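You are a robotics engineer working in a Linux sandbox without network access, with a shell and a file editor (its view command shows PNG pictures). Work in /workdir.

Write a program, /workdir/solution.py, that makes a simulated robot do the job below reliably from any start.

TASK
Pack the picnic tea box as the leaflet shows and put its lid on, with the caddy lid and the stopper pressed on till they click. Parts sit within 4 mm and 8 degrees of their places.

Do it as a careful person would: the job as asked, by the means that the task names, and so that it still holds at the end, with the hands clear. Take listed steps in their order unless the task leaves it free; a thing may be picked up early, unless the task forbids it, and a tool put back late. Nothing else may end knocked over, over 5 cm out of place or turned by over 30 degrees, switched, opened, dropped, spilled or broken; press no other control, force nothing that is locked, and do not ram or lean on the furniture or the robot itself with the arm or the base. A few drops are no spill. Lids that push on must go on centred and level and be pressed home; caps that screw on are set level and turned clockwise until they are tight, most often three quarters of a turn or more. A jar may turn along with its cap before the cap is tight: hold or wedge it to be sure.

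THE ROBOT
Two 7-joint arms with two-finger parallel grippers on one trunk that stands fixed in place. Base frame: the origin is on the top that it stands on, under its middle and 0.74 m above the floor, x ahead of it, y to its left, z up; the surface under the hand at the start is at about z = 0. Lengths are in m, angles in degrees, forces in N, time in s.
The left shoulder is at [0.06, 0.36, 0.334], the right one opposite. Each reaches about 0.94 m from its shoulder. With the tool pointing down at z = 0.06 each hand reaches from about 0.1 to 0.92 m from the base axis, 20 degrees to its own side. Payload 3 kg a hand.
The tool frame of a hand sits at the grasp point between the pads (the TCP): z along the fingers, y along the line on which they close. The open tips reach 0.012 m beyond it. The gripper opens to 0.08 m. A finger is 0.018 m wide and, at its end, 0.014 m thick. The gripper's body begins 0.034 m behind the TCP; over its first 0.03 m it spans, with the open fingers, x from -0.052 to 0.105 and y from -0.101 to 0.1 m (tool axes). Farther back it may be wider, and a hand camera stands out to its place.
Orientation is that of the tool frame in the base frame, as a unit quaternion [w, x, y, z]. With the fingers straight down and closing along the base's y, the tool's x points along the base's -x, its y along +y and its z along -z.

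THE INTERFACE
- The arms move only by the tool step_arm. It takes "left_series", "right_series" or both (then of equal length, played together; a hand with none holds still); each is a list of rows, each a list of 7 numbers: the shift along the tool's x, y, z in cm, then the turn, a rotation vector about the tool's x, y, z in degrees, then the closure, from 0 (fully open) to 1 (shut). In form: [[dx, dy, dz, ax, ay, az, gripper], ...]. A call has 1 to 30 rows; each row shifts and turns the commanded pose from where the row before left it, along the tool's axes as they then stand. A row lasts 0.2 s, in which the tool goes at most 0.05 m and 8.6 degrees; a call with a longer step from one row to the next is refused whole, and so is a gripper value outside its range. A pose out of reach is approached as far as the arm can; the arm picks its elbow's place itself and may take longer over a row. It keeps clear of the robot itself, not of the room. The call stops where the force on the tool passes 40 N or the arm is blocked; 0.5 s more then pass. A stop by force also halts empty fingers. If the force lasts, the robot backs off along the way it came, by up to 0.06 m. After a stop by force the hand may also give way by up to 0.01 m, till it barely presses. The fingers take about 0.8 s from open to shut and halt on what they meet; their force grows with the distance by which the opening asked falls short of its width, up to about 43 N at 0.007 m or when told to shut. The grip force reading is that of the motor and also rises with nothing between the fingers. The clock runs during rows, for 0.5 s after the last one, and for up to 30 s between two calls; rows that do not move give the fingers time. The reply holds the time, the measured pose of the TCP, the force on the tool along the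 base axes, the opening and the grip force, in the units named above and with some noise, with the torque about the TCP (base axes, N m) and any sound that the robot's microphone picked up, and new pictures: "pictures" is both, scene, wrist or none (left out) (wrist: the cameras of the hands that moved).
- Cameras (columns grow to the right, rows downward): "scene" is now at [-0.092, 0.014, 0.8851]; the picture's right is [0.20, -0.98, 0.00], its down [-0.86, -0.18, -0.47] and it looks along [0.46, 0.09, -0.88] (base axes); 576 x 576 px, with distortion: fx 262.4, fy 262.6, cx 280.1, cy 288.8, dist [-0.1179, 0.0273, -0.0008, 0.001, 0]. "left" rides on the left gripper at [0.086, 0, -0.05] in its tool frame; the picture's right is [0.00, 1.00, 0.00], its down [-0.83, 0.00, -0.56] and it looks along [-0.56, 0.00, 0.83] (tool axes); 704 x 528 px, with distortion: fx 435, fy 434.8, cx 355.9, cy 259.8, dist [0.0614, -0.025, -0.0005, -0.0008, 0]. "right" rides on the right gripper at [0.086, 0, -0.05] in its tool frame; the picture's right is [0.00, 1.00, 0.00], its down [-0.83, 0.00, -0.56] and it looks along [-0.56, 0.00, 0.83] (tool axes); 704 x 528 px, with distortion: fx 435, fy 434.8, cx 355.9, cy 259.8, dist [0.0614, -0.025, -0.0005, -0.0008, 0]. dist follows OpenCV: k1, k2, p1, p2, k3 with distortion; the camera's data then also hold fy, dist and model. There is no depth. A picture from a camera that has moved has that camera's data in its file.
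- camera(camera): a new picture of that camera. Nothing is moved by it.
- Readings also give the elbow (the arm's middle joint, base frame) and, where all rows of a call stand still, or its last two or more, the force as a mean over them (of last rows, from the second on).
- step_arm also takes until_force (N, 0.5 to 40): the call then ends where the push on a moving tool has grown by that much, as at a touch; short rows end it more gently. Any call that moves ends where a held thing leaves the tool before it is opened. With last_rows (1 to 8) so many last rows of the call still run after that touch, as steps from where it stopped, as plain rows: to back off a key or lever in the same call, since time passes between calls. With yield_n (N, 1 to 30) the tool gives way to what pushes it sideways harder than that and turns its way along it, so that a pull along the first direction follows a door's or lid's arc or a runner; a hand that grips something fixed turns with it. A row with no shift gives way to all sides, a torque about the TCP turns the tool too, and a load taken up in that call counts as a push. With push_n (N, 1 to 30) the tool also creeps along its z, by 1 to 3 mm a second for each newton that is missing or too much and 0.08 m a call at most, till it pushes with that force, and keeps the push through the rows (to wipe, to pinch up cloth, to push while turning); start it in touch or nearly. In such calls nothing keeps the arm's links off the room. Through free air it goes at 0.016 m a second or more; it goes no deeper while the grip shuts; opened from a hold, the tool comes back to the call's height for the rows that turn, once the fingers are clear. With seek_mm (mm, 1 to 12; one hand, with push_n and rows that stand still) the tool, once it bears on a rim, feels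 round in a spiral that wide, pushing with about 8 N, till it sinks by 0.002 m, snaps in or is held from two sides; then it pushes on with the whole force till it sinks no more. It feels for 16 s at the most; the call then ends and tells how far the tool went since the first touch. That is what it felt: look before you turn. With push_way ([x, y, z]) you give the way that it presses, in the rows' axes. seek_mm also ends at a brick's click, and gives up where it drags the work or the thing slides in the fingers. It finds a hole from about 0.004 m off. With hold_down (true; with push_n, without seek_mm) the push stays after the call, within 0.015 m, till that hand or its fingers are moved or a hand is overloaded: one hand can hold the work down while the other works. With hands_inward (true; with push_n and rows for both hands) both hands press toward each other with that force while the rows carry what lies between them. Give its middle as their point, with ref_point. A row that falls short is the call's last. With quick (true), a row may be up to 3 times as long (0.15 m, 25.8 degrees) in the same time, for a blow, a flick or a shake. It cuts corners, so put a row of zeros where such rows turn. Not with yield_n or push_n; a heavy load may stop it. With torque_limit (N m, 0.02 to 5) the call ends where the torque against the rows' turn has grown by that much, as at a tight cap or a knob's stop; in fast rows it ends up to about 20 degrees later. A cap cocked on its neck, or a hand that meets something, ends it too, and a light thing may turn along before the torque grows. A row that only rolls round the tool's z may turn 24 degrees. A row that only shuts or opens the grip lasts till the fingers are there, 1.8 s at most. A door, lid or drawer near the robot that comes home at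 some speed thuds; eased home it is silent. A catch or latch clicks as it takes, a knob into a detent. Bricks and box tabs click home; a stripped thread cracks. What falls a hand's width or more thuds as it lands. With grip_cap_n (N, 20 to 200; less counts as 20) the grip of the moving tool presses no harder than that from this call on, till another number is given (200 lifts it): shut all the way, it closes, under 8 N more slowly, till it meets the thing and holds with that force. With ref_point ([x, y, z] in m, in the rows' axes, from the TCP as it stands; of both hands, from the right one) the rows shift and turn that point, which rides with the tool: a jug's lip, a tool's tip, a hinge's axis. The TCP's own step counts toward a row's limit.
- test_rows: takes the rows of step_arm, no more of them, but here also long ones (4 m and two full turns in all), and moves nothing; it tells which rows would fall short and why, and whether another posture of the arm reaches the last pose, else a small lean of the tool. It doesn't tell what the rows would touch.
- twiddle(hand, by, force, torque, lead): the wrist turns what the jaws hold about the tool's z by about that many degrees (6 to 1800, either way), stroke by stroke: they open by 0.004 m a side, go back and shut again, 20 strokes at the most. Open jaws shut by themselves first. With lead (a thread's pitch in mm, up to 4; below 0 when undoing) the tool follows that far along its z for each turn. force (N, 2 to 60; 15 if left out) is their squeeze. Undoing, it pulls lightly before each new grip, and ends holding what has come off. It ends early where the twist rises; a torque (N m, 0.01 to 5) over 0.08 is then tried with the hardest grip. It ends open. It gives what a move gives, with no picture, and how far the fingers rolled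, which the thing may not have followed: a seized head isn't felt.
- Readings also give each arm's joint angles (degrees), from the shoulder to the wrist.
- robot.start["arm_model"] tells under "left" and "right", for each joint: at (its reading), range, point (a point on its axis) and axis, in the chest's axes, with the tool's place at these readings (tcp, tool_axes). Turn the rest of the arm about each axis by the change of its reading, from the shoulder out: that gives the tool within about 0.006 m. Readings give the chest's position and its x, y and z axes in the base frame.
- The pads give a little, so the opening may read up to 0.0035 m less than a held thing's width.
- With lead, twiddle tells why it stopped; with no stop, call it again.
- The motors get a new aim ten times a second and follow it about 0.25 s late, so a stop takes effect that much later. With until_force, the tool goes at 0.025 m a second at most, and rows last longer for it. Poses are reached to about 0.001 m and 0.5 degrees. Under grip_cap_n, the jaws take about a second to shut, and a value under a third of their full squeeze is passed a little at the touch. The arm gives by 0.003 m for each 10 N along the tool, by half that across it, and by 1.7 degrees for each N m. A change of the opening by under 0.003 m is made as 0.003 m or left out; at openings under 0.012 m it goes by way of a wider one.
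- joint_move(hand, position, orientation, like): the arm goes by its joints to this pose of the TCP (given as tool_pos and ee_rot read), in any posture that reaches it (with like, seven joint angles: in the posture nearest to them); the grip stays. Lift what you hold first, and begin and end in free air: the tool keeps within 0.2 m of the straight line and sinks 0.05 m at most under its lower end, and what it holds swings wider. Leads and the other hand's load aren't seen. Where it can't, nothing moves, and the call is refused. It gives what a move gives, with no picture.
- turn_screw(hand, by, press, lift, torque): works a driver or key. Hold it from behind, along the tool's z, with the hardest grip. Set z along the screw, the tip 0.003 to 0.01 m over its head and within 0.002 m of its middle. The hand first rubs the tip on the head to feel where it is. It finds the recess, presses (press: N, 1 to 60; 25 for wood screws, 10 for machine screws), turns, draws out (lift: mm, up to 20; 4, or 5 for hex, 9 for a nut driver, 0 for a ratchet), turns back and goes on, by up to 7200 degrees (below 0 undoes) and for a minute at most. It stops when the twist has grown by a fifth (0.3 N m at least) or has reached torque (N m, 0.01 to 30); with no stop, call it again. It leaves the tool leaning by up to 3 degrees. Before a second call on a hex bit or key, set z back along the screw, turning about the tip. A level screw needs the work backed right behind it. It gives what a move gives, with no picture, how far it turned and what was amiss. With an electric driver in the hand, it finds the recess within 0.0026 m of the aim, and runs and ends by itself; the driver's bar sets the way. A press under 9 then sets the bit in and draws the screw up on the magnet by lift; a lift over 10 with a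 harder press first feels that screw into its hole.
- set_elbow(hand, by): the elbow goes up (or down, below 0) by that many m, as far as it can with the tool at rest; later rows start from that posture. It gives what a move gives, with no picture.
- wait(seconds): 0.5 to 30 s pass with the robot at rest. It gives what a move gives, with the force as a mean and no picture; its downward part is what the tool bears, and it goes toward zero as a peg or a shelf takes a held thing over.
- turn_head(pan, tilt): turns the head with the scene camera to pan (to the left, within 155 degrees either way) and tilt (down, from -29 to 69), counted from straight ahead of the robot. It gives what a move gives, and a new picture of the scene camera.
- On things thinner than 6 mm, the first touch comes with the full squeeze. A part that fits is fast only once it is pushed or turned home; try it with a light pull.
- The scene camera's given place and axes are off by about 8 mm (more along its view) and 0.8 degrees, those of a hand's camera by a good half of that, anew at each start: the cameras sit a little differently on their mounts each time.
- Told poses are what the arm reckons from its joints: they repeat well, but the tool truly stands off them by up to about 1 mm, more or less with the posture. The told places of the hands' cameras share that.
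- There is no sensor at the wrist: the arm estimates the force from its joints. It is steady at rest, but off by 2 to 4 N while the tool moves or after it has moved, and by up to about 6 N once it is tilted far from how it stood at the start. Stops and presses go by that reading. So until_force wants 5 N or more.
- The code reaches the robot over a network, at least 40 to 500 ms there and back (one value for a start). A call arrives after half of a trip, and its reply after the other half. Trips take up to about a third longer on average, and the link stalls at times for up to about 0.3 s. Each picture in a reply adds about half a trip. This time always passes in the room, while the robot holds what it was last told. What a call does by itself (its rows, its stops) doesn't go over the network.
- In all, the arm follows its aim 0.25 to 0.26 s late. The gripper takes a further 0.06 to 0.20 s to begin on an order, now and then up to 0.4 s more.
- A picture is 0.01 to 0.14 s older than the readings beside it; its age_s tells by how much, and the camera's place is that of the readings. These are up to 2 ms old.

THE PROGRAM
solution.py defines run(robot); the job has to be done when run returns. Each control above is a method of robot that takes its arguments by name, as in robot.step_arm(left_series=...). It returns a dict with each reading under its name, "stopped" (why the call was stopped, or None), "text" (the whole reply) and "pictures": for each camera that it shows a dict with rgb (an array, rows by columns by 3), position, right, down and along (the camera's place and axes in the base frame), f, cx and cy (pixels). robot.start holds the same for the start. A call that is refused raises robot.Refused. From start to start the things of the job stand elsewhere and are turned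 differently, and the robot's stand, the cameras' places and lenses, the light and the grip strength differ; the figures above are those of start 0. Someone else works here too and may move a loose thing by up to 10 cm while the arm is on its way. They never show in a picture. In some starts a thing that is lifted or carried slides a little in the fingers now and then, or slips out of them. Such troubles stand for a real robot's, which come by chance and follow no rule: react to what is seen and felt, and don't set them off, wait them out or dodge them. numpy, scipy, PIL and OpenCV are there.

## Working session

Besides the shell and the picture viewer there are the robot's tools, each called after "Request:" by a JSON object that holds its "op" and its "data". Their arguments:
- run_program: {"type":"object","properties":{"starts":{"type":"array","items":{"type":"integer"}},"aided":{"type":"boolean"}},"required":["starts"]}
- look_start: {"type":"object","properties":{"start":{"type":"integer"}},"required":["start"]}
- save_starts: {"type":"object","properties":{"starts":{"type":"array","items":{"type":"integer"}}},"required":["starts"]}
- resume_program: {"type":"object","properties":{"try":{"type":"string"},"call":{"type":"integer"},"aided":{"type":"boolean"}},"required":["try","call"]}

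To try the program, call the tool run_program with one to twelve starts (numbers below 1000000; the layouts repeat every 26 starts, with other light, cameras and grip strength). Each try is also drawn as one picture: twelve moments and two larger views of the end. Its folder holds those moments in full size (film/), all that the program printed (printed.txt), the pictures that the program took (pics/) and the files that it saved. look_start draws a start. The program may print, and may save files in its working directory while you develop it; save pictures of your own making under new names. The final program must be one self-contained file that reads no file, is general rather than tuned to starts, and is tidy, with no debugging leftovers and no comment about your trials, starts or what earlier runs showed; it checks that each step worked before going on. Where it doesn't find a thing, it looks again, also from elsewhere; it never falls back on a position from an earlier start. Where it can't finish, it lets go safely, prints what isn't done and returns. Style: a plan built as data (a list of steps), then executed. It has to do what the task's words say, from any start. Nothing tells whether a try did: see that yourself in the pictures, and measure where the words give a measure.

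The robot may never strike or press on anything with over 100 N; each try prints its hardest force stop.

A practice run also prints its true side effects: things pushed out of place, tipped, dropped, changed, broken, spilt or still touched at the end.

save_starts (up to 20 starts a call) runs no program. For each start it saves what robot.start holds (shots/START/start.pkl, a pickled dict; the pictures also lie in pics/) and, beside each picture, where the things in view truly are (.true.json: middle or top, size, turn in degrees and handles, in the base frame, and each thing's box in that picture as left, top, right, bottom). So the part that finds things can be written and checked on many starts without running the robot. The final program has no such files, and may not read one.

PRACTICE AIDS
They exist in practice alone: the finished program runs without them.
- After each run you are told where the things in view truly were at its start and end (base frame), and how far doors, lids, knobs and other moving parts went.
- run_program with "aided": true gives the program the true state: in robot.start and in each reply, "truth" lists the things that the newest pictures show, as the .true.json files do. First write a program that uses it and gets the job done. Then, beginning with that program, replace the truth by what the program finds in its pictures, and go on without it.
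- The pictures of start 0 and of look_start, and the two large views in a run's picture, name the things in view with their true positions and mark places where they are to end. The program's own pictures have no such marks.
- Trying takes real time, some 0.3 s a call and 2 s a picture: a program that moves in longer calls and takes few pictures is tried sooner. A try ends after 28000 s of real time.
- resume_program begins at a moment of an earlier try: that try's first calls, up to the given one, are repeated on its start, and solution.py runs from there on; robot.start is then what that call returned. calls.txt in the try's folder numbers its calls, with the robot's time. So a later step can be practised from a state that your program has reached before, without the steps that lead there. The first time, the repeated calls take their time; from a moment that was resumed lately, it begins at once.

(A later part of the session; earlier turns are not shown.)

```bash
cd /workdir && cat src/f_arm.py
```

```text
# ---------------------------------------------------------------- moving the arms

FULL_OPENING = 0.08
TIPS, TIP_EDGE = 0.0115, 0.009  # of the fingers, along the tool's z and x
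GIVE = 0.3 * MM                 # of the arm, for each newton
HOVER = 0.2
ELBOWS = np.radians([0, 35, -35, 70, -70])


@dataclass
class Margins:
    """The least gaps that a plan may leave."""
    hand: float         # to the things
    links: float        # to the things and to each other
    other_arm: float
    feet: float         # what the robot's own guard adds around the feet of its arms
    joints: float       # to the ends of their ranges, in degrees


# From roomy to tight. The last are for a part in the hand, which is never held quite as it was planned.
MARGINS = [Margins(1 * MM, 0.01, 0.075, 0.032, 4), Margins(-1 * MM, 0.005, 0.045, 0.026, 2),
           Margins(-2 * MM, 0.003, 0.025, 0.018, 1.5), Margins(-8 * MM, 0.0, 0.015, 0.018, 1)]


@dataclass
class Approach:
    """A way for an arm to get to one of some tool poses: straight down from a posture that hovers over it."""
    arm: "Arm"
    score: float
    choice: int
    hover: np.ndarray


def best_of(options):
    return max(filter(None, options), key=attrgetter("score"), default=None)


class Arm:
    """One arm with its gripper, its camera and what it holds."""

    def __init__(self, robot, name, scene):
        self.robot, self.name, self.scene = robot, name, scene
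        self.chain = Chain(robot.start["arm_model"][name], robot.start["chest position"])
        self.parking = np.radians([-152 * self.chain.side, -10, 0, -120, 0, 110, 0])
        self.other, self.dice = None, np.random.default_rng(0)
        self.mount = np.eye(4)
        self.load, self.hold, self.grasp, self.origin = None, None, None, None
        self.heard_click = False
        self.asked = FULL_OPENING
        self.plan_afresh(MARGINS[0])
        self.read(robot.start)

    def plan_afresh(self, margins):
        self.margins, self.chain.foot.berth, self.failed_postures = margins, margins.feet, []

    def read(self, reply):
        self.pose = shift(*reply[f"{self.name}_tool_pos"])
        self.pose[:3, :3] = Rotation.from_quat(np.roll(reply[f"{self.name}_ee_rot"], -1)).as_matrix()
        self.joints = self.chain.joints(np.array(reply[f"{self.name}_joint angles"]))
        self.opening = reply[f"{self.name}_grip_width"]

    def call(self, control, **arguments):
        reply = control(**arguments)
        self.read(reply)
        self.heard_click |= bool(re.search("heard:.*(snap|click)", reply["text"]))
        if self.load:
            self.load.move(self.pose @ self.hold)
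            if self.opening < 0.8 * MM or "left the tool" in (reply["stopped"] or ""):
                load, self.load = self.load, None
                raise Lost(load, f"the {load} slipped out of the fingers")
        return reply

    @property
    def fingertips(self):
        """The middle of what comes down first when the fingers are shut."""
        return carry(self.pose, [(TIP_EDGE * np.clip(-20 * self.pose[2, 0], -1, 1), 0, TIPS)])[0]

    def picture(self):
        self.call(self.robot.wait, seconds=0.5)
        return Picture(self.robot.camera(camera=self.name)["pictures"][self.name], self)

    # -- straight moves

    def play(self, poses, **options):
        """Takes the tool through a stack of poses, one for each row."""
        ways = inverse(np.array([self.pose, *poses[:-1]])) @ poses
        closure = np.full(len(poses), np.clip(1 - self.asked / FULL_OPENING, 0, 1))
        rows = np.column_stack([100 * ways[:, :3, 3], np.degrees(rotation_vector(ways)), closure])
        try:
            return self.call(self.robot.step_arm, **{f"{self.name}_series": rows.tolist()}, **options)
        except self.robot.Refused as refusal:
            raise Setback(f"the {self.name} arm refused a move: {refusal}") from refusal

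    def feel(self, pose, step, **options):
        """Goes straight toward a pose, at most `step` in a row, and tells whether it was stopped."""
        for _ in range(12):
            way = inverse(self.pose) @ pose
            offsets = np.r_[way[:3, 3], rotation_vector(way)]
            count = int(np.ceil(max(np.linalg.norm(offsets[:3]) / step, np.linalg.norm(offsets[3:]) / 0.09, 1)))
            poses = np.array([self.pose @ twist(offsets * (k + 1) / count) for k in range(min(count, 30))])
            stopped = bool(self.play(poses, **options)["stopped"])
            if stopped or count <= 30:
                break
        return stopped

    def glide(self, pose, step=0.02, **options):
        """Goes straight to a pose, through free air."""
        for _ in range(2):
            stopped = self.feel(pose, step, **options)
            if np.linalg.norm((self.pose - pose)[:3, 3]) < 3 * MM:
                return
            if stopped:
                break
        raise Setback(f"the {self.name} hand fell short")

    def touch_down(self, depth):
        """Goes down slowly, by `depth` at most, till it bears."""
        self.feel(shift(z=-depth) @ self.pose, 1.5 * MM, until_force=6)

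    def press(self, force):
        """Presses on what it bears on and eases off again, unless that has clicked; tells whether it has."""
        if not self.heard_click:
            goal = shift(z=-3 * MM - force * GIVE) @ self.pose
            if not self.feel(goal, MM, until_force=force):
                self.feel(shift(z=self.pose[2, 3] - goal[2, 3]) @ self.pose, 0.005)
        return self.heard_click

    def jiggle(self, radius):
        """Circles out and in again with a light push, so that the load finds its opening."""
        phase = np.pi * np.arange(1, 31) / 30
        circles = radius * np.sin(phase) * np.exp(8j * phase)
        sinking = shift(circles.real, circles.imag, -np.minimum(2 * phase, 1.2 + 0.5 * phase) * MM)
        turning = about(self.load.centre, turn("z", radius / MM / 4 * np.sin(5 * phase)))
        self.play(sinking @ turning @ self.pose, until_force=16)

    def rise(self, height=HOVER):
        self.glide(shift(z=max(height - self.pose[2, 3], 0)) @ self.pose)

    def grip(self, opening):
        self.asked = opening
        self.play(self.pose[None])

    # -- clearance

    def obstacles(self, ignore=None):
        return [thing for thing in self.scene if thing.known and thing not in (self.load, ignore)]

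    def body_balls(self, joints):
        hand = placed_balls(self.chain.tool(joints), hand_balls(FULL_OPENING))
        return np.concatenate([self.chain.balls(joints), hand], -2)

    def hand_room(self, poses, opening, ignore=None):
        """The gaps that the palm and the fingers leave to the things, at each of a stack of tool poses."""
        things, palm = self.obstacles(ignore), placed_balls(poses, PALM_BALLS)
        return np.array([np.minimum(gap_to(things, palm), (palm[..., 2] - palm[..., 3]).min(-1)),
                         gap_to(things, placed_balls(poses, finger_balls(opening)))])

    def link_room(self, joints, balls):
        """The gap that the links leave to the things, and the hand and the wrist to their own arm."""
        links, hand = self.chain.balls(joints), placed_balls(self.chain.tool(joints), balls)
        far_end = np.concatenate([links[:, WRIST], hand], 1)
        return np.min([gap_to(self.obstacles(), links[:, 9:]), links[:, 9:, 2].min(1) - 0.06,
                       gap_between(far_end, links[:, UPPER_ARM]) - 0.015,
                       gap_between(hand, links[:, FOREARM]) + 0.02], axis=0)

    def approach(self, poses, opening=FULL_OPENING, bias=0.0, ignore=None):
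        """The roomiest way to one of a stack of tool poses, or None."""
        least, room = MARGINS[-1] if self.load else self.margins, self.hand_room(poses, opening, ignore)
        worth = bias + np.sqrt(np.clip(room / 0.02, 0, 1)).sum(0) * 1.5
        lifts, balls = np.maximum(HOVER - poses[:, 2, 3], 0), hand_balls(opening)
        tall = [thing for thing in self.obstacles(ignore) if thing.high[2] > HOVER / 2]
        choices, best = np.flatnonzero(np.isfinite(worth) & (room.min(0) > least.hand)), None
        descents = shift(z=np.outer([0.25, 0.5, 0.75, 1], lifts[choices])) @ poses[choices]
        choices = choices[gap_to(tall, placed_balls(descents, balls)).min(0) > least.hand]
        for elbow in ELBOWS:
            if not len(choices) or best and best.score > worth[choices].max() + 2.6 - 0.4 * abs(elbow):
                break
            hovers, fits = self.chain.reach(shift(z=lifts[choices]) @ poses[choices], np.full(len(choices), elbow))
            fits &= self.chain.slack(hovers) > least.joints
            for posture in self.failed_postures:
                fits &= np.abs(hovers - posture).max(1) > 0.3
            chosen, hovers = choices[fits], hovers[fits]
            if not len(chosen):
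                continue
            halfway, _ = self.chain.follow(shift(z=lifts[chosen] / 2) @ poses[chosen], hovers)
            lows, fits = self.chain.follow(poses[chosen], halfway)
            slack = np.minimum(self.chain.slack(hovers), self.chain.slack(lows))
            bodies = np.concatenate([self.body_balls(hovers), self.body_balls(lows)], 1)
            apart = gap_between(bodies, self.other.body_balls(self.other.parking))
            links = np.minimum(self.link_room(hovers, balls), self.link_room(lows, balls))
            scores = worth[chosen] + np.minimum([slack / 20, links / 0.04, apart / 0.13], 1).sum(0) - 0.4 * abs(elbow)
            scores -= 0.03 * np.abs(hovers - self.joints).max(1) + 0.3 * hovers[:, 4] ** 2
            fits &= (slack > least.joints) & (links > least.links) & (apart > least.other_arm) & (lows[:, 3] < -0.62)
            k = np.where(fits, scores, -np.inf).argmax()
            if fits[k]:
                best = best_of([best, Approach(self, scores[k], chosen[k], hovers[k])])
        return best

    # -- moves by the joints

    def rooms(self, postures):
        """For each of a stack of postures, how far the gaps that matter on the way exceed what is wanted."""
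        balls = np.vstack([hand_balls(self.opening), *([self.load.balls(self.hold)] if self.load else [])])
        hand = placed_balls(self.chain.tool(postures), balls)
        whole = np.concatenate([self.chain.balls(postures), hand], 1)
        return np.column_stack([gap_to(self.obstacles(), hand) - 0.025, self.link_room(postures, balls) - 0.025,
                                gap_between(whole, self.other.body_balls(self.other.joints)) - 0.075,
                                hand[..., 2].min(1) - 0.1])

    def is_clear(self, start, goal, least):
        """Whether the straight way between two postures leaves the least rooms."""
        return (self.rooms(np.linspace(start, goal, 3 + int(np.abs(goal - start).max() / 0.04))) > least).all()

    def detours(self, joints):
        """Postures near a given one from which the way may be more open: raised, swung aside or drawn in."""
        raised = self.chain.follow(shift(z=0.12) @ self.chain.tool(joints[None]), joints[None])[0][0]
        drawn_in = np.array([joints[0] + joints[2] * np.cos(joints[1]), -0.17, 0, -2.1, 0, 1.93, joints[6]])
        swung = [posture + swing * np.eye(7)[0] for posture in (joints, raised) for swing in (-0.4, 0.4)]
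        return [posture for posture in (raised, drawn_in, *swung) if self.chain.slack(posture) > 1]

    def scatter(self, goal, count):
        """Roomy postures strewn around the straight way to a goal."""
        postures = np.linspace(self.joints, goal, 8 * count) + self.dice.normal(0, 0.45, (8 * count, 7))
        postures = postures[(self.chain.slack(postures) > 5) & (self.chain.tool(postures)[:, 2, 2] < -0.3)]
        return self.dice.permutation(postures[(self.rooms(postures) > 0).all(1)])[:count]

    def route(self, goal, extras=()):
        """The shortest series of postures that leads to a goal by clear ways, or None."""
        stops = np.array([self.joints, goal, *self.detours(self.joints), *self.detours(goal), *extras])
        lengths = np.linalg.norm(stops[:, None] - stops, axis=2) + 0.5 * (1 - np.eye(len(stops)))
        least = np.zeros((len(stops), 4))
        least[:2] = np.minimum(self.rooms(stops[:2]) - 4 * MM, 0)  # Its own ends may well be tight.
        queue, reached = [(0.0, [0])], set()
        while queue:
            _, path = heappop(queue)
            leg = path[-2:]
            if leg[-1] in reached or reached and not self.is_clear(*stops[leg], least[leg].min(0)):
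                continue
            if leg[-1] == 1:
                return stops[path]
            reached.add(leg[-1])
            for k in range(len(stops)):
                heappush(queue, (lengths[path, [*path[1:], k]].sum() + lengths[k, 1], [*path, k]))

    def swing(self, joints):
        """Goes straight to a posture: by the joints, or else, as near the other arm, by moving the tool."""
        pose = self.chain.tool(joints)
        try:
            reply = self.call(self.robot.joint_move, hand=self.name, position=pose[:3, 3].tolist(),
                              orientation=np.roll(Rotation.from_matrix(pose[:3, :3]).as_quat(), 1).tolist(),
                              like=self.chain.readings(joints).tolist())
        except self.robot.Refused:
            for pose in self.chain.tool(np.linspace(self.joints, joints, 7)[1:]):
                self.glide(pose)
        else:
            if reply["stopped"]:
                raise Setback(f"the {self.name} arm was stopped on its way: {reply['stopped']}")

    def travel(self, goal):
        """Goes to a posture if there is a clear way to it, and tells whether there was."""
        stops = self.route(goal)
        if stops is None and (stops := self.route(goal, self.scatter(goal, 30))) is None:
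            return False
        for start, end in zip(stops, stops[1:]):
            heights = self.chain.tool(np.linspace(start, end, 9))[:, 2, 3]
            sag = heights[[0, -1]].min() - heights.min()
            legs = 1 + int(max(np.abs(end - start)[:6].max() / 1.2, sag / 0.03))
            for joints in np.linspace(start, end, legs + 1)[1:]:
                self.swing(joints)
        return True

    def park(self):
        goal = np.r_[self.parking[:6], self.joints[6]]
        return np.abs(goal - self.joints).max() < 0.15 or self.travel(goal)

    def hover(self, approach):
        """Sends the other arm out of the way and goes to the start of an approach."""
        with self.trying(approach):
            if not ((self.other.park() or self.park() and self.other.park()) and self.travel(approach.hover)):
                raise Setback(f"the {self.name} arm found no clear way")

    @contextmanager
    def trying(self, approach):
        """Has later plans avoid an approach that ends in a setback of its own making."""
        try:
            yield
        except Setback as setback:
            if not isinstance(setback, Lost):
                self.failed_postures.append(approach.hover)
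            raise
```

```bash
cd /workdir && cat src/a_head.py src/j_plan.py src/g_bench.py src/h_grasp.py
```

```text
"""Packs the picnic tea box in the order of its leaflet and puts the lid on.

The parts are found with the hand cameras, by fitting solid models of them to the pictures.
Hand, grasp and arm posture are chosen for each part from what is in reach and clear.
Poses are 4 x 4 matrices in the base frame; lengths are in m and angles in degrees, except
for joint angles (radians) and the tables that are marked as being in mm.
"""
import re
from collections import Counter
from contextlib import contextmanager, suppress
from copy import copy
from dataclasses import dataclass
from heapq import heappop, heappush
from itertools import accumulate, product
from operator import attrgetter, itemgetter

import cv2
import numpy as np
from scipy.ndimage import gaussian_filter1d
from scipy.optimize import least_squares
from scipy.spatial.transform import Rotation

MM = 1e-3


class Setback(Exception):
    """Something did not work out; the step may be tried again."""


class Lost(Setback):
    """A thing is not where it was thought to be."""

    def __init__(self, thing, message):
        super().__init__(message)
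        self.thing = thing


# ---------------------------------------------------------------- poses

def shift(x=0.0, y=0.0, z=0.0):
    """A translation; arrays give a stack of them."""
    offset = np.stack(np.broadcast_arrays(x, y, z), -1)
    pose = np.tile(np.eye(4), offset.shape[:-1] + (1, 1))
    pose[..., :3, 3] = offset
    return pose


def turn(axis, degrees):
    """A rotation about 'x', 'y' or 'z'; an array of angles gives a stack of them."""
    angle = np.radians(degrees)
    i, j = {"x": (1, 2), "y": (2, 0), "z": (0, 1)}[axis]
    pose = np.tile(np.eye(4), np.shape(angle) + (1, 1))
    pose[..., i, i] = pose[..., j, j] = np.cos(angle)
    pose[..., j, i] = np.sin(angle)
    pose[..., i, j] = -np.sin(angle)
    return pose


def twist(offsets):
    """The small motion given by a translation and a rotation vector (radians)."""
    pose = shift(*offsets[:3])
    pose[:3, :3] = cv2.Rodrigues(np.asarray(offsets[3:6], float))[0]
    return pose


def rotation_vector(pose):
    return Rotation.from_matrix(pose[..., :3, :3]).as_rotvec()


def carry(pose, points):
    """Points of a pose's own frame, in the frame that the pose is given in."""
    return np.asarray(points) @ pose[..., :3, :3].swapaxes(-1, -2) + pose[..., None, :3, 3]


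def unit(vectors):
    return vectors / np.maximum(np.linalg.norm(vectors, axis=-1, keepdims=True), 1e-12)


def angle_between(a, b):
    return np.degrees(np.arccos(np.clip((unit(a) * unit(b)).sum(-1), -1, 1)))


def heading(vector):
    return np.degrees(np.arctan2(vector[..., 1], vector[..., 0]))


def about(point, motion):
    """A motion made about the given point instead of the origin."""
    return shift(*point) @ motion @ shift(*-np.asarray(point))


inverse = np.linalg.inv
UP = np.array([0.0, 0.0, 1.0])


# ---------------------------------------------------------------- the plan

PLAN = [
    Step("bowl", "box", (*BOWL_SEAT, BOX_FLOOR), depth=7),
    Step("caddy", "bowl", (0, 0, 15.5), depth=8),
    Step("caddy lid", "caddy", (0, 0, 33.5), depth=9, pressed=True),
    Step("tube", "box", (*TUBE_SEAT, BOX_FLOOR), depth=7, ends_alike=True),
    Step("whisk", "tube", (0, 0, 4), depth=54),
    Step("flask", "box", (*FLASK_SEAT, BOX_FLOOR), depth=7),
    Step("stopper", "flask", (0, 0, 45.5), depth=11, pressed=True,
         by_way_of=Step("stopper", "stand", (0, 0, 7), depth=11, covers=True)),
    Step("tray", "box", (0, 0, 86), depth=6, covers=True),
    Step("scoop case", "tray", (0, 0, 10), depth=10),
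    Step("lid", "tray", (0, 0, 32), depth=6, covers=True),
]


def run(robot):
    packer = Packer(robot, PLAN)
    try:
        packer.work()
    finally:
        packer.stand_clear()
    for step in packer.undone():
        print(f"not done: putting the {step.part} in its place")


# ---------------------------------------------------------------- keeping track of the things

SURVEYS = ([(0.36, -0.58), (0.36, -0.25), (0.36, 0.42), (0.36, 0.08)],
           [(0.48, 0.45), (0.22, 0.12), (0.48, -0.05), (0.22, -0.15), (0.48, -0.5), (0.2, -0.62)])
SURE = 0.95


def views(point, distances, yaws, tilts):
    """Tool poses at which the camera looks at a point, tilted from straight down."""
    distance, yaw, tilt = np.array(list(product(distances, yaws, tilts)), float).T
    eyes = shift(*point) @ turn("z", yaw) @ turn("y", 180 - tilt) @ shift(z=-distance) @ turn("z", 90)
    return eyes @ inverse(LENS)


class Bench:
    """The two arms and what they know of the things on the table."""

    def __init__(self, robot):
        self.things = catalogue()
        self.box, self.leaflet, self.stand = (self.things[name] for name in ("box", "leaflet", "stand"))
        scene = [*self.things.values(), *fixtures()]
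        self.arms = left, right = Arm(robot, "left", scene), Arm(robot, "right", scene)
        left.other, right.other = right, left
        scene += [left.chain.foot, right.chain.foot]
        self.table, self.surveyed = None, False

    def look(self, arms, poses, bias=0.0):
        """A picture from one of some tool poses, in a list that is empty if none can be reached."""
        for _ in range(3):
            approach = best_of(arm.approach(poses, bias=bias) for arm in arms)
            if not approach:
                break
            with suppress(Setback):
                approach.arm.hover(approach)
                return [approach.arm.picture()]
        return []

    def overview(self, spots):
        """Pictures from high over some spots of the table, each by the arm on that side."""
        yaws = np.arange(-90, 91, 30)
        return [picture for x, y in spots for picture in
                self.look([self.arms[int(y < 0)]], views((x, y, 0), [0.55], yaws, [0]), -np.abs(yaws) / 15)]

    def inspect(self, thing, arm=None, like=None):
        """A picture of a thing from close by; if it can be, by a given arm with its hand turned like a given pose."""
        for distances, tilts in ([0.17, 0.23], (12, 28)), ([0.23, 0.32], (0, 42, 54)):
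            poses = views(thing.centre, thing.size / 2 + np.array(distances), range(0, 360, 20), tilts)
            bias = -10 * poses[:, 2, 3]
            if like is not None:
                bias -= angle_between(poses[:, :3, :2].swapaxes(1, 2), like[:3, :2].T).sum(1) / 60
            if pictures := arm and self.look([arm], poses, bias) or self.look(self.arms, poses, bias):
                return pictures[0]
        raise Setback(f"no hand can look at the {thing}")

    def calibrate(self, arm, pictures):
        """Finds how a camera sits on its mount, from views of the box from three sides."""
        box = self.box
        pictures = [picture for picture in pictures if picture.arm is arm]
        for side in (-90, 0, 100):
            poses = views(box.centre, (0.29, 0.36), side + np.arange(-40, 41, 20), (24, 12, 36))
            usual = views(box.centre, [0.29], [side], [24])
            pictures += self.look([arm], poses, -8 * np.linalg.norm((poses - usual)[:, :3, 3], axis=1))
        for slide in (56, 12, 4):
            share, _ = fit(pictures, box, spread(15, 15, 0, 0, 0, 3), slide, spread(8, 8, 10, 1, 1, 1))
            box.move(max(box.pose @ turn("z", BOTH_WAYS), key=lambda pose: support(pictures, box.at(pose))[0]))
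        if share < 0.65:
            arm.mount = np.eye(4)
            raise Setback(f"the {arm.name} camera's pictures do not fit the box")

    def around(self, thing, reach):
        """The area of the table around a thing."""
        return np.clip(thing.centre[:2] + [[-reach], [reach]], *self.table)

    @staticmethod
    def accept(thing, *finds):
        """Takes the surest of some finds for a thing's pose if it is sure enough, and tells whether it was."""
        sureness, pose = max(finds, key=itemgetter(0))
        thing.move(pose if sureness > SURE else thing.pose, known=sureness > SURE)
        return thing.known

    def survey(self):
        """Calibrates both cameras and finds all things."""
        box, leaflet, pictures = self.box, self.leaflet, []
        for arm in self.arms:
            arm.rise(0.42)
        for spots in SURVEYS:
            pictures += self.overview(spots)
            if pictures:
                self.table = find_table(pictures)
                self.accept(leaflet, find_leaflet(pictures, leaflet))
                self.accept(box, *(find([picture], box, [0], self.table) for picture in pictures))
            if leaflet.known and box.known:
                break
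        else:
            raise Setback("the box and its leaflet were not both found")
        for arm in self.arms:
            self.calibrate(arm, pictures)
        self.accept(leaflet, find_leaflet(pictures, leaflet))
        others = [thing for thing in self.things.values() if not thing.known]
        for thing in others:
            self.accept(thing, find(pictures, thing, thing.tilts[:1], self.table))
        self.search(others, SURVEYS[1:], pictures)
        self.surveyed = True

    def search(self, things, surveys, pictures=()):
        """Looks from one set of spots after another till the things are found, and tells whether they are.

        Each find has to stand a closer look.
        """
        pictures = list(pictures)
        for spots in surveys:
            missing = [thing for thing in things if not thing.known]
            pictures += self.overview(spots) if missing else []
            for thing in missing if pictures else []:
                last = thing.pose
                areas = [self.table] if last is None else [self.table, self.around(thing, 0.12)]
                if self.accept(thing, *(find(pictures, thing, thing.tilts, area) for area in areas)):
                    with suppress(Setback):
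                        close = [self.inspect(thing)]
                        pictures += close
                        anew = find(close, thing, thing.tilts, self.around(thing, 0.02))
                        if not self.accept(thing, weigh(close, thing.at(thing.pose)), anew):
                            thing.move(last, known=False)
        return all(thing.known for thing in things)

    def refit(self, picture, thing, leeway=ON_TABLE):
        """Corrects a thing's pose by a picture. Tells whether it showed there; None if it is out of view."""
        twin = thing.at(thing.pose)
        if support([picture], twin)[1] < 12:
            return None
        share, _ = fit([picture], twin, leeway)
        shown = bool(share > 0.5 or share + likeness([picture], twin) > 0.8)
        if shown:
            thing.move(twin.pose)
        return shown


# ---------------------------------------------------------------- choosing grasps

@dataclass
class Grasp:
    """How the fingers take a part, in mm."""
    width: float            # of what lies between the pads
    opening: float          # on the way in and out
    tips: float             # their height over the part's underside, or over its axis if it is not upright
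    along: float = 0.0      # the place along the part ...
    aside: float = 0.0      # ... and across it
    cant: float = 0.0       # of the fingers, to lie along a wall that flares
    yaw: float = 0.0        # of the closing line, from straight across the part
    upright: bool = True    # whether it is meant for the part the right way up
    drags: bool = False     # whether the part is drawn in from the side as the fingers close
    cost: float = 0.0       # how much less it is liked than the plainest grasp


GRASPS = {
    "bowl": [Grasp(5, 20, 44.5, aside=46.8, cant=2)],
    "caddy": [Grasp(45.5, 56, 29), Grasp(45.5, 60, -11, along=22, upright=False)],
    "caddy lid": [Grasp(46, 57, 3)],
    "tube": [Grasp(4.5, 17, 44, aside=17.7), Grasp(40, 56, -11, along=32, upright=False)],
    "whisk": [Grasp(17, 29, 60), Grasp(17, 32, -8, along=60, upright=False)],
    "flask": [Grasp(21, 32, 44.5), Grasp(41, 56, -12, along=26, upright=False)],
    "stopper": [Grasp(17, 29, 13), Grasp(17, 29, -7, along=24, upright=False),
                *(Grasp(17, 46, -7, along=14.5, yaw=yaw, upright=False, cost=3) for yaw in range(20, 180, 20))],
    "tray": [Grasp(7, 23, 21, aside=66.5)],
    "scoop case": [Grasp(15, 29, 2, along, cost=abs(along) / 30) for along in (0, -35, 35)],
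    "lid": [*(Grasp(13, 34, 17, along, cost=abs(along) / 15) for along in (0, -28, 28)),
            *(Grasp(13, 80, 17, along, 27, drags=True, cost=3 + abs(along) / 15) for along in (0, -25, 25))]}
LEANS = (0, *(side * lean for lean in (10, 20, 24, 30, 38, 45, 52, 60) for side in (-1, 1)))


@dataclass
class Move:
    """A way to get at a part: the approach, the tool's pose in the part's frame, and the grasp or the push."""
    score: float
    approach: Approach
    tool: np.ndarray
    grasp: Grasp = None
    spin: np.ndarray = None     # which of its equal sides the part counts as facing
    end: np.ndarray = None      # the tool's pose where it lets go
    push: np.ndarray = None


def leaning(lean):
    """The pose of a tool that leans about its closing line, with the tips' lowest edge at the origin's height."""
    return shift(z=TIPS * np.cos(np.radians(lean)) + TIP_EDGE * abs(np.sin(np.radians(lean)))) @ turn("y", 180 + lean)


def level_frame(part, along):
    """A frame with x along a part and z up, at a place on its underside, or on its axis if it is not upright."""
    if part.upright:
        return part.pose @ shift(along)
    return shift(*carry(part.pose, [along * UP])[0]) @ turn("z", heading(part.pose[:3, 2]))


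def holds(part):
    """All ways to grip a part as it lies, the cheapest first: cost, grasp and tool pose in the part's frame."""
    ways = []
    for grasp in GRASPS[part.name]:
        if grasp.upright == part.upright:
            under = level_frame(part, grasp.along * MM) @ shift(0, grasp.aside * MM, grasp.tips * MM)
            for lean, flip in product(LEANS, BOTH_WAYS if grasp.aside or grasp.along else (0,)):
                tool = under @ turn("x", -grasp.cant) @ turn("z", grasp.yaw + flip) @ leaning(lean)
                if part.gap(placed_balls(tool, PALM_BALLS)) > 2 * MM:
                    ways.append((grasp.cost + abs(lean) / 15, grasp, inverse(part.pose) @ tool))
    return sorted(ways, key=itemgetter(0))


class Planner(Bench):
    """Works out how to get at the parts."""

    def obstacles(self, ignore=None):
        return self.arms[0].obstacles(ignore)

    def plan_carry(self, part, goals):
        """The best way to grip a part so that the same hand can put it down at one of a stack of poses, or None."""
        moves, dearest, spins = [], np.inf, part.upright_spins
        for (cost, grasp, tool), arm in product(holds(part), self.arms):
            if cost < dearest and abs((goals[0] @ tool)[2, 1]) < 0.2:
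                opening = grasp.opening * MM
                taking = arm.approach(part.pose @ spins @ tool, opening, ignore=part)
                putting = taking and arm.approach(goals @ tool, opening, ignore=part)
                if putting:
                    moves.append(Move(taking.score + putting.score - cost, taking, tool, grasp, spins[taking.choice],
                                      goals[putting.choice] @ tool))
                    dearest = min(dearest, cost + 1.5)
        return best_of(moves)

    def can_hold(self, part, pose):
        """Whether some hand could have hold of a part at a pose."""
        twin = part.at(pose)
        return any(arm.approach(pose @ twin.upright_spins @ tool, grasp.opening * MM, ignore=part)
                   for (_, grasp, tool), arm in product(holds(twin), self.arms))

    def openness(self, places, ignore=None):
        """How freely a hand can work at each of some places: the gap to what is in the way or to the table's end."""
        balls = np.array([[(x, y, 0.055, 0.1)] for x, y in places])
        from_arms = [np.linalg.norm(places - arm.chain.shoulder[:2], axis=1) - 0.28 for arm in self.arms]
        from_ends = np.minimum(places[:, 1] - self.table[0, 1], self.table[1, 1] - places[:, 1]) - 0.1
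        return np.min([gap_to(self.obstacles(ignore), balls), *from_arms, 3 * from_ends], axis=0)

    def free_places(self, part, rest, near):
        """Poses like a resting pose of a part, at the most open places of the table near a point."""
        places = grid((0.26, -0.62), (0.56, 0.5), 0.03, 0.0).reshape(-1, 3)[:, :2]
        clear = gap_to(self.obstacles(), np.array([[(x, y, 0.02, part.size / 2)] for x, y in places])) > 0.01
        scores = np.minimum(self.openness(places), 0.03) - 0.05 * np.linalg.norm(places - near[:2], axis=1) + clear
        rest = shift(*-carry(rest, [part.middle])[0, :2]) @ rest
        return np.array([shift(*places[k]) @ turn("z", yaw) @ rest
                         for k in np.argsort(-scores)[:3] for yaw in range(0, 360, 30)])

    def slides(self, thing, height, distances, worth):
        """Clear ways along the table that gain something: a frame behind the thing, points on the way, and the gain."""
        middle = level_frame(thing, 0.0 if thing.upright else thing.middle[2])
        middle[2, 3] = height
        standing = [other for other in self.obstacles(thing) if not other.holder]
        for bearing, distance in product(range(0, 360, 30 if thing.spins_freely else 90), distances):
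            frame = middle @ turn("z", bearing)
            way = np.linspace(0, distance, 9)[:, None] * frame[:3, 0]
            gain = worth(way[-1]) - worth(way[0])
            gaps = gap_to(standing, placed_balls(shift(*way.T), thing.balls(thing.pose)))
            if gain > 0.01 and gaps[1:].min() > min(gaps[0], 0.003):
                behind = carry(inverse(frame) @ thing.pose, thing.points)[:, 0].min() - 0.02
                yield frame @ shift(behind), way, gain - 0.1 * distance

    def plan_push(self, thing, slides, part):
        """The best way to make one of some slides with the shut fingers after which a part can be taken, or None."""
        yaws, leans = np.array(list(product(range(0, 360, 90), LEANS))).T
        tools = turn("z", yaws) @ np.array([*map(leaning, leans)])
        moves, pose = [], thing.pose
        for (frame, way, gain), arm in product(slides, self.arms):
            poses = frame @ tools
            room = np.min([arm.hand_room(shift(*stop) @ poses, 0.0, thing) for stop in way], axis=(0, 1))
            start = arm.approach(poses, 0.0, np.where(room > arm.margins.hand + 2 * MM, -np.abs(leans) / 40, -np.inf))
            if start and arm.approach(shift(*way[-1]) @ poses[[start.choice]], 0.0, ignore=thing):
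                moves.append(Move(start.score + 50 * gain, start, inverse(pose) @ poses[start.choice], push=way[-1]))
        for move in sorted(moves, key=attrgetter("score"), reverse=True)[:8]:
            thing.move(shift(*move.push) @ pose)
            helps = self.can_hold(part, part.pose)
            thing.move(pose)
            if helps:
                return move

    def plan_push_out(self, part):
        """A push that takes a part to a more open place."""
        def openness(slide):
            return self.openness((part.centre + slide)[None, :2], part)[0]

        return self.plan_push(part, self.slides(part, 2 * MM, (0.03, 0.06, 0.1, 0.15, 0.2), openness), part)

    def plan_room_for(self, part):
        """A short push that takes the box away from a part."""
        def gap(slide):
            return self.box.gap(np.r_[part.centre - slide, 0.06][None])

        return self.plan_push(self.box, self.slides(self.box, 0.075, [0.035], gap), part)
```

```bash
cd /workdir && cat lg; cat runs/022_start74/printed.txt; echo ----; cat runs/022_start72/printed.txt; echo ---; cat runs/022_start68/printed.txt; ls runs/022_start74 | head -20
```

```text
#!/bin/bash
# lg RUN_START 'from' 'to'
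f=$(printf "/workdir/runs/%03d_start%s/log.txt" ${1%_*} ${1#*_})
awk -v a="$2" -v b="$3" '$0~a{p=1} p&&b!=""&&$0~b{exit} p' $f | grep -v "^[0-9]* [0-9]*s join.* g [0-9]* *$" | sed -e 's/  */ /g' -e 's/\[ /[/g' -e "s/{'until_force': \([0-9]*\)}/uf\1/" -e 's/stopped in row \([0-9]*\) ([a-z]* hand)/r\1/' -e 's/Grasp(width=[0-9.]*, opening=[0-9.]*, //' -e 's/ step / /' -e 's/ refit//' | awk '/picture/{printf "%s pic",$1; next} {print}' | cut -c1-${4:-210}
the caddy slipped out of the fingers
the caddy does not sit properly
no hand can get at the caddy
the caddy does not sit properly
----
the stopper did not click
the tray is not where it was
---
the caddy lid is not where it was
the left hand fell short
the left hand fell short
the left hand fell short
the left hand fell short
the left hand fell short
no hand can get at the place of the flask
calls.txt
film
film.png
log.txt
pics
printed.txt
rec.pkl
solution.py
```

```bash
cd /workdir && ./lg 22_74 'caddy' '' | head -120
```

```text
 accept caddy 1.72 err [-0.3 0.6 0. ] tilt 0.0/0
 accept caddy lid 1.64 err [-0. 0.2 0.4] tilt 0.0/0
 accept flask 1.82 err [-0.3 -0.4 0.1] tilt 0.0/0
 accept whisk 1.38 err [-1.4 -0.6 0.3] tilt 0.0/0
 accept tube 1.45 err [-0.5 -0.4 0.2] tilt 0.0/0
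 accept stopper 1.72 err [-0.7 -0.1 -0.5] tilt 90.0/90
 table [-42. 82.]
=== STEP bowl 46 123s
 plan bowl right lean 2 to 2 score 10.6 (0.0, 0.0) 2s
48 158s r 1 p [203.8 -22.3 200. ] F [-0.4 1.8 -3.1] w 20.3 g 0 
50 pic bowl True 0.75/158 mv [-0.3 0.6] err [-0.1 0.1 0.3] tilt 0.0/0
51 162s r 6 p [204. -21.7 88.6] F [0.1 0.6 -1.7] w 20.3 g 0 
53 pic still bowl True 0.66/109
54 166s r 7 uf8 p [203.4 -20.8 55.1] F [-1.6 0.8 -0.7] w 20.3 g 0 
55 167s r 1 p [203.5 -21. 55.5] F [-1.1 0. 0.5] w 4.7 g 32 
56 168s r 3 p [203.2 -21.6 67.5] F [0.4 1.5 -4.7] w 4.7 g 32 
57 170s r 7 p [203.3 -20.9 200. ] F [-1.7 0.1 -2.3] w 4.7 g 32 
60 pic box True 0.57/448 mv [0.3 -0. ] err [0.3 0.4 0. ] tilt 0.0/0 dyaw 0.0
61 178s r 1 p [337.8 195.5 199.8] F [-0.9 0.6 -3. ] w 4.7 g 32 
62 183s r 24 uf8 p [337.5 194.8 84.5] F [-0.9 0.6 -2.9] w 4.7 g 32 
63 188s r 18 uf6 p [337.3 194.9 63.2] F [0.6 0.1 -3.3] w 4.7 g 32 STOP r18: touch 
 LOWER bowl [-0.1 0.7 1.3]
 INSERT bowl box True [-0.1 0.7 1.3]
 release bowl z 8.3 in box [-39.3 -0.1 8.3]
64 189s r 1 p [337.2 194.9 63.2] F [0.5 -0.1 -2. ] w 19.5 g 0 
65 191s r 5 p [337.1 195.1 83.3] F [0.2 1.3 -2.3] w 19.5 g 0 
66 192s r 6 p [337.6 195.2 199.3] F [-0.2 1. -3.4] w 19.5 g 0 
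69 pic box True 0.72/436 mv [-0.6 -0.3] err [-0.3 0.1 0. ] tilt 0.0/0 dyaw -0.1
 EXAMINE bowl level 0.84 mv 1.9 0.85/82 xy 1.9 dz 0.1 seat err [-0.3 1.7 0.3] tilt 0.0/0
=== STEP caddy 69 195s
 plan caddy right lean 0 to 0 score 9.3 (0.0, 0.0) 1s
71 200s r 1 p [172.3 177.1 200.2] F [-0.3 0.1 -2.8] w 55.6 g 0 
73 pic caddy True 0.92/172 mv [0.5 -0.4] err [0.3 0.2 0. ] tilt 0.0/0
74 204s r 7 p [172.1 177.6 74.4] F [0.1 0.1 -0.9] w 55.6 g 0 
76 pic still caddy True 0.84/147
77 208s r 7 uf8 p [172.3 177.5 40.7] F [0. 0. -1.3] w 55.6 g 0 
78 210s r 1 p [172.3 177.4 40.4] F [0. 0.4 -1.5] w 43.4 g 32 
79 211s r 3 p [172.1 177.4 52.6] F [-0.4 1.8 -2.7] w 44.5 g 0 
80 212s r 8 p [171.9 176.6 90.2] F [-0.9 0.3 -3. ] w 0.0 g 21 STOP r3: the held thing left the tool; the commanded pose is now the measured one 
!!! SETBACK Lost('the caddy slipped out of the fingers')
81 213s r 1 p [171.9 176.4 89.9] F [-0.8 -0.1 -2.7] w 12.0 g 0 
82 216s r 6 p [171.1 176.7 199.9] F [-1.5 0.5 -1.9] w 12.0 g 0 
91 pic accept caddy 1.64 err [0.1 -1.4 0. ] tilt 0.0/0
100 pic accept caddy 1.73 err [0.3 -0.7 0. ] tilt 0.0/0
=== STEP caddy 100 259s
 plan caddy right lean 0 to 0 score 9.2 (0.0, 0.0) 1s
103 269s r 1 p [173.3 176.5 199.7] F [-0.2 0. -0.9] w 55.6 g 0 
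105 pic caddy True 0.92/170 mv [0.1 0.2] err [0.3 -0.6 0. ] tilt 0.0/0
106 273s r 7 p [173.5 177.7 74. ] F [-0.6 -1.4 -0.6] w 55.6 g 0 
108 pic still caddy True 0.88/147
109 277s r 7 uf8 p [173.6 177.7 40.2] F [-0.5 0.3 -0.4] w 55.6 g 0 
110 279s r 1 p [173.6 177.6 40.2] F [-0.5 0.5 -0.5] w 43.4 g 32 
111 280s r 3 p [173.7 177.7 52.7] F [0.2 0.3 -4.2] w 43.4 g 32 
112 283s r 8 p [173.1 178.3 199.2] F [-0.5 0.7 -3.5] w 43.4 g 31 
115 pic box True 0.57/295 mv [0.3 0.1] err [-0.1 0.2 0. ] tilt 0.0/0 dyaw 0.1
116 288s r 1 p [371.1 227.5 199.5] F [-1. 1.3 -1.2] w 43.7 g 32 
117 293s r 23 uf8 p [371.4 227.4 87.5] F [0.5 -0.2 -1.3] w 43.4 g 33 
118 298s r 19 uf6 p [371.4 227.8 62.4] F [1.1 -1.1 -0.3] w 43.4 g 32 STOP r19: touch 
 LOWER caddy [0.7 -0.3 -0.3]
 INSERT caddy bowl True [0.7 -0.3 -0.3]
 release caddy z 22.2 in box [-39.3 1.1 22.2]
119 299s r 1 p [371.4 227.8 62.3] F [1.2 -1. -0.6] w 55.4 g 0 
120 300s r 4 p [371.2 227.4 82.3] F [0.3 1.3 -2.5] w 55.4 g 0 
121 302s r 6 p [371.5 227.3 199.9] F [-0.6 -0.4 -2.5] w 55.4 g 0 
124 pic box True 0.72/422 mv [-0.1 0.1] err [-0.2 0.2 0. ] tilt 0.0/0 dyaw 0.0
 EXAMINE caddy level 0.65 mv 0.8 0.81/167 xy 3.7 dz 0.4 seat err [0.4 -1. 0.5] tilt 0.0/0
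!!! SETBACK Setback('the caddy does not sit properly')
=== STEP caddy 124 305s
 plan caddy None 0s
 plan caddy None 0s
 plan caddy None 1s
!!! SETBACK Lost('no hand can get at the caddy')
127 pic box True 0.72/422 mv [-0. 0.] err [-0.2 0.2 0. ] tilt 0.0/0 dyaw 0.0
 EXAMINE caddy level 0.64 mv 0.8 0.79/168 xy 3.8 dz 0.3 seat err [0.4 -0.9 0.5] tilt 0.0/0
!!! SETBACK Setback('the caddy does not sit properly')
=== STEP caddy 127 310s
 plan caddy right lean 0 to 0 score 7.8 (0.0, 0.0) 0s
129 314s r 1 p [370.2 230.1 199.8] F [-0.9 -0.8 -2.9] w 55.4 g 0 
131 pic caddy True 0.81/173 mv [0.3 -0.4] err [-0.6 2.1 -5.6] tilt 0.4/0
132 317s r 6 p [370.2 230. 91.1] F [0.1 -0.2 -0.8] w 55.4 g 0 
134 pic still caddy False 0.20/139
135 321s r 6 p [370.3 230.2 199.3] F [-0.5 2. -1.2] w 55.4 g 0 
137 323s r 1 p [370.5 230.3 199.3] F [-0.6 1.9 -0.8] w 55.4 g 0 
139 pic caddy True 0.81/172 mv [0.1 0.2] err [-0.5 2.3 -5.6] tilt 0.4/0
140 326s r 6 p [370.3 230. 90.8] F [0.2 1. -0.6] w 55.4 g 0 
141 328s r 7 uf8 p [370.9 230.2 57.9] F [-1.4 -0.4 1.3] w 55.4 g 0 
142 330s r 1 p [370.7 230.1 57.7] F [-1.2 0.1 0.6] w 43.9 g 32 
143 332s r 3 p [371.3 230.1 69.5] F [-0.2 0.4 -3.3] w 43.9 g 32 
144 334s r 7 p [370.9 230.7 199.3] F [-0.6 0.3 -2.7] w 43.9 g 32 
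147 pic box True 0.61/291 mv [0.2 -0.3] err [-0. -0.1 0. ] tilt 0.0/0 dyaw 0.2
148 338s r 1 p [372.3 226.4 199.5] F [-1.3 0.9 -1.9] w 43.9 g 32 
149 343s r 23 uf8 p [372.3 226.8 87.2] F [-0.3 0. 0.2] w 43.9 g 32 
150 347s r 19 uf6 p [372. 227. 58.9] F [-0.5 1.2 -1.1] w 43.9 g 32 
 LOWER caddy [0.1 -0.4 -5.1]
 INSERT caddy bowl True [0.1 -0.4 -5.1]
 release caddy z 17.4 in box [-39.1 1.6 17.4]
151 348s r 1 p [372. 227. 58.8] F [-0.6 1.3 -0.7] w 55.9 g 0 
152 350s r 4 p [371.9 227. 78.7] F [0. 0.3 -2. ] w 55.9 g 0 
153 352s r 7 p [371.9 226.3 199.3] F [1.3 1.3 -2.2] w 55.9 g 0 
156 pic box True 0.73/427 mv [0.1 0.1] err [0.1 0. 0. ] tilt 0.0/0 dyaw 0.2
 EXAMINE caddy level 0.70 mv 3.3 0.79/170 xy 1.0 dz 0.4 seat err [-1.4 2.9 0.5] tilt 0.0/0
=== STEP caddy lid 156 354s
 plan caddy lid None 1s
 plan caddy lid right lean 52 to 52 score 6.1 (0.0, 0.0) 1s
158 362s r 1 p [176. -291.5 199.8] F [-0.6 2.5 0.1] w 55.9 g 0 
160 pic caddy lid True 0.88/109 mv [0.5 -0.2] err [0.5 -0. 0.4] tilt 0.0/0
161 366s r 8 p [176.4 -292.5 48.3] F [-1.7 2.1 1.6] w 55.9 g 0 
163 pic still caddy lid True 0.88/64
164 370s r 7 uf8 p [176.5 -291.5 17.5] F [-0.8 1.4 2. ] w 55.9 g 0 
165 371s r 1 p [176.6 -291.5 17.4] F [-1.2 1.4 1.5] w 46.0 g 32 
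166 373s r 3 p [176.8 -291.4 29.4] F [-1.5 2.3 -1.7] w 46.0 g 32 
167 375s r 9 p [176.3 -292.2 201. ] F [1. 2.6 -1.6] w 45.8 g 32 
169 378s r 1 p [260.1 -50.1 200. ] F [-3.7 0.8 -1.1] w 45.8 g 31 
170 385s r 30 uf8 p [261.7 -50.1 52.3] F [-2.1 3. 1.2] w 45.8 g 31 
171 386s r 4 uf8 p [260. -49.5 32.2] F [-1.5 1.4 1.2] w 45.8 g 32 
172 389s r 14 uf6 p [260.1 -50. 17.6] F [-0.8 1.4 2.8] w 45.8 g 31 STOP r12: touch 
 LOWER caddy lid [-0.2 -0.1 0.1]
 release caddy lid z 0.1 in box [257.1 42.2 0.1]
173 390s r 1 p [260.1 -50.1 17.5] F [-0.7 1.3 2.2] w 56.7 g 0 
174 392s r 5 p [259.9 -50.3 37.1] F [-2.2 0.4 -0.2] w 56.7 g 0 
```

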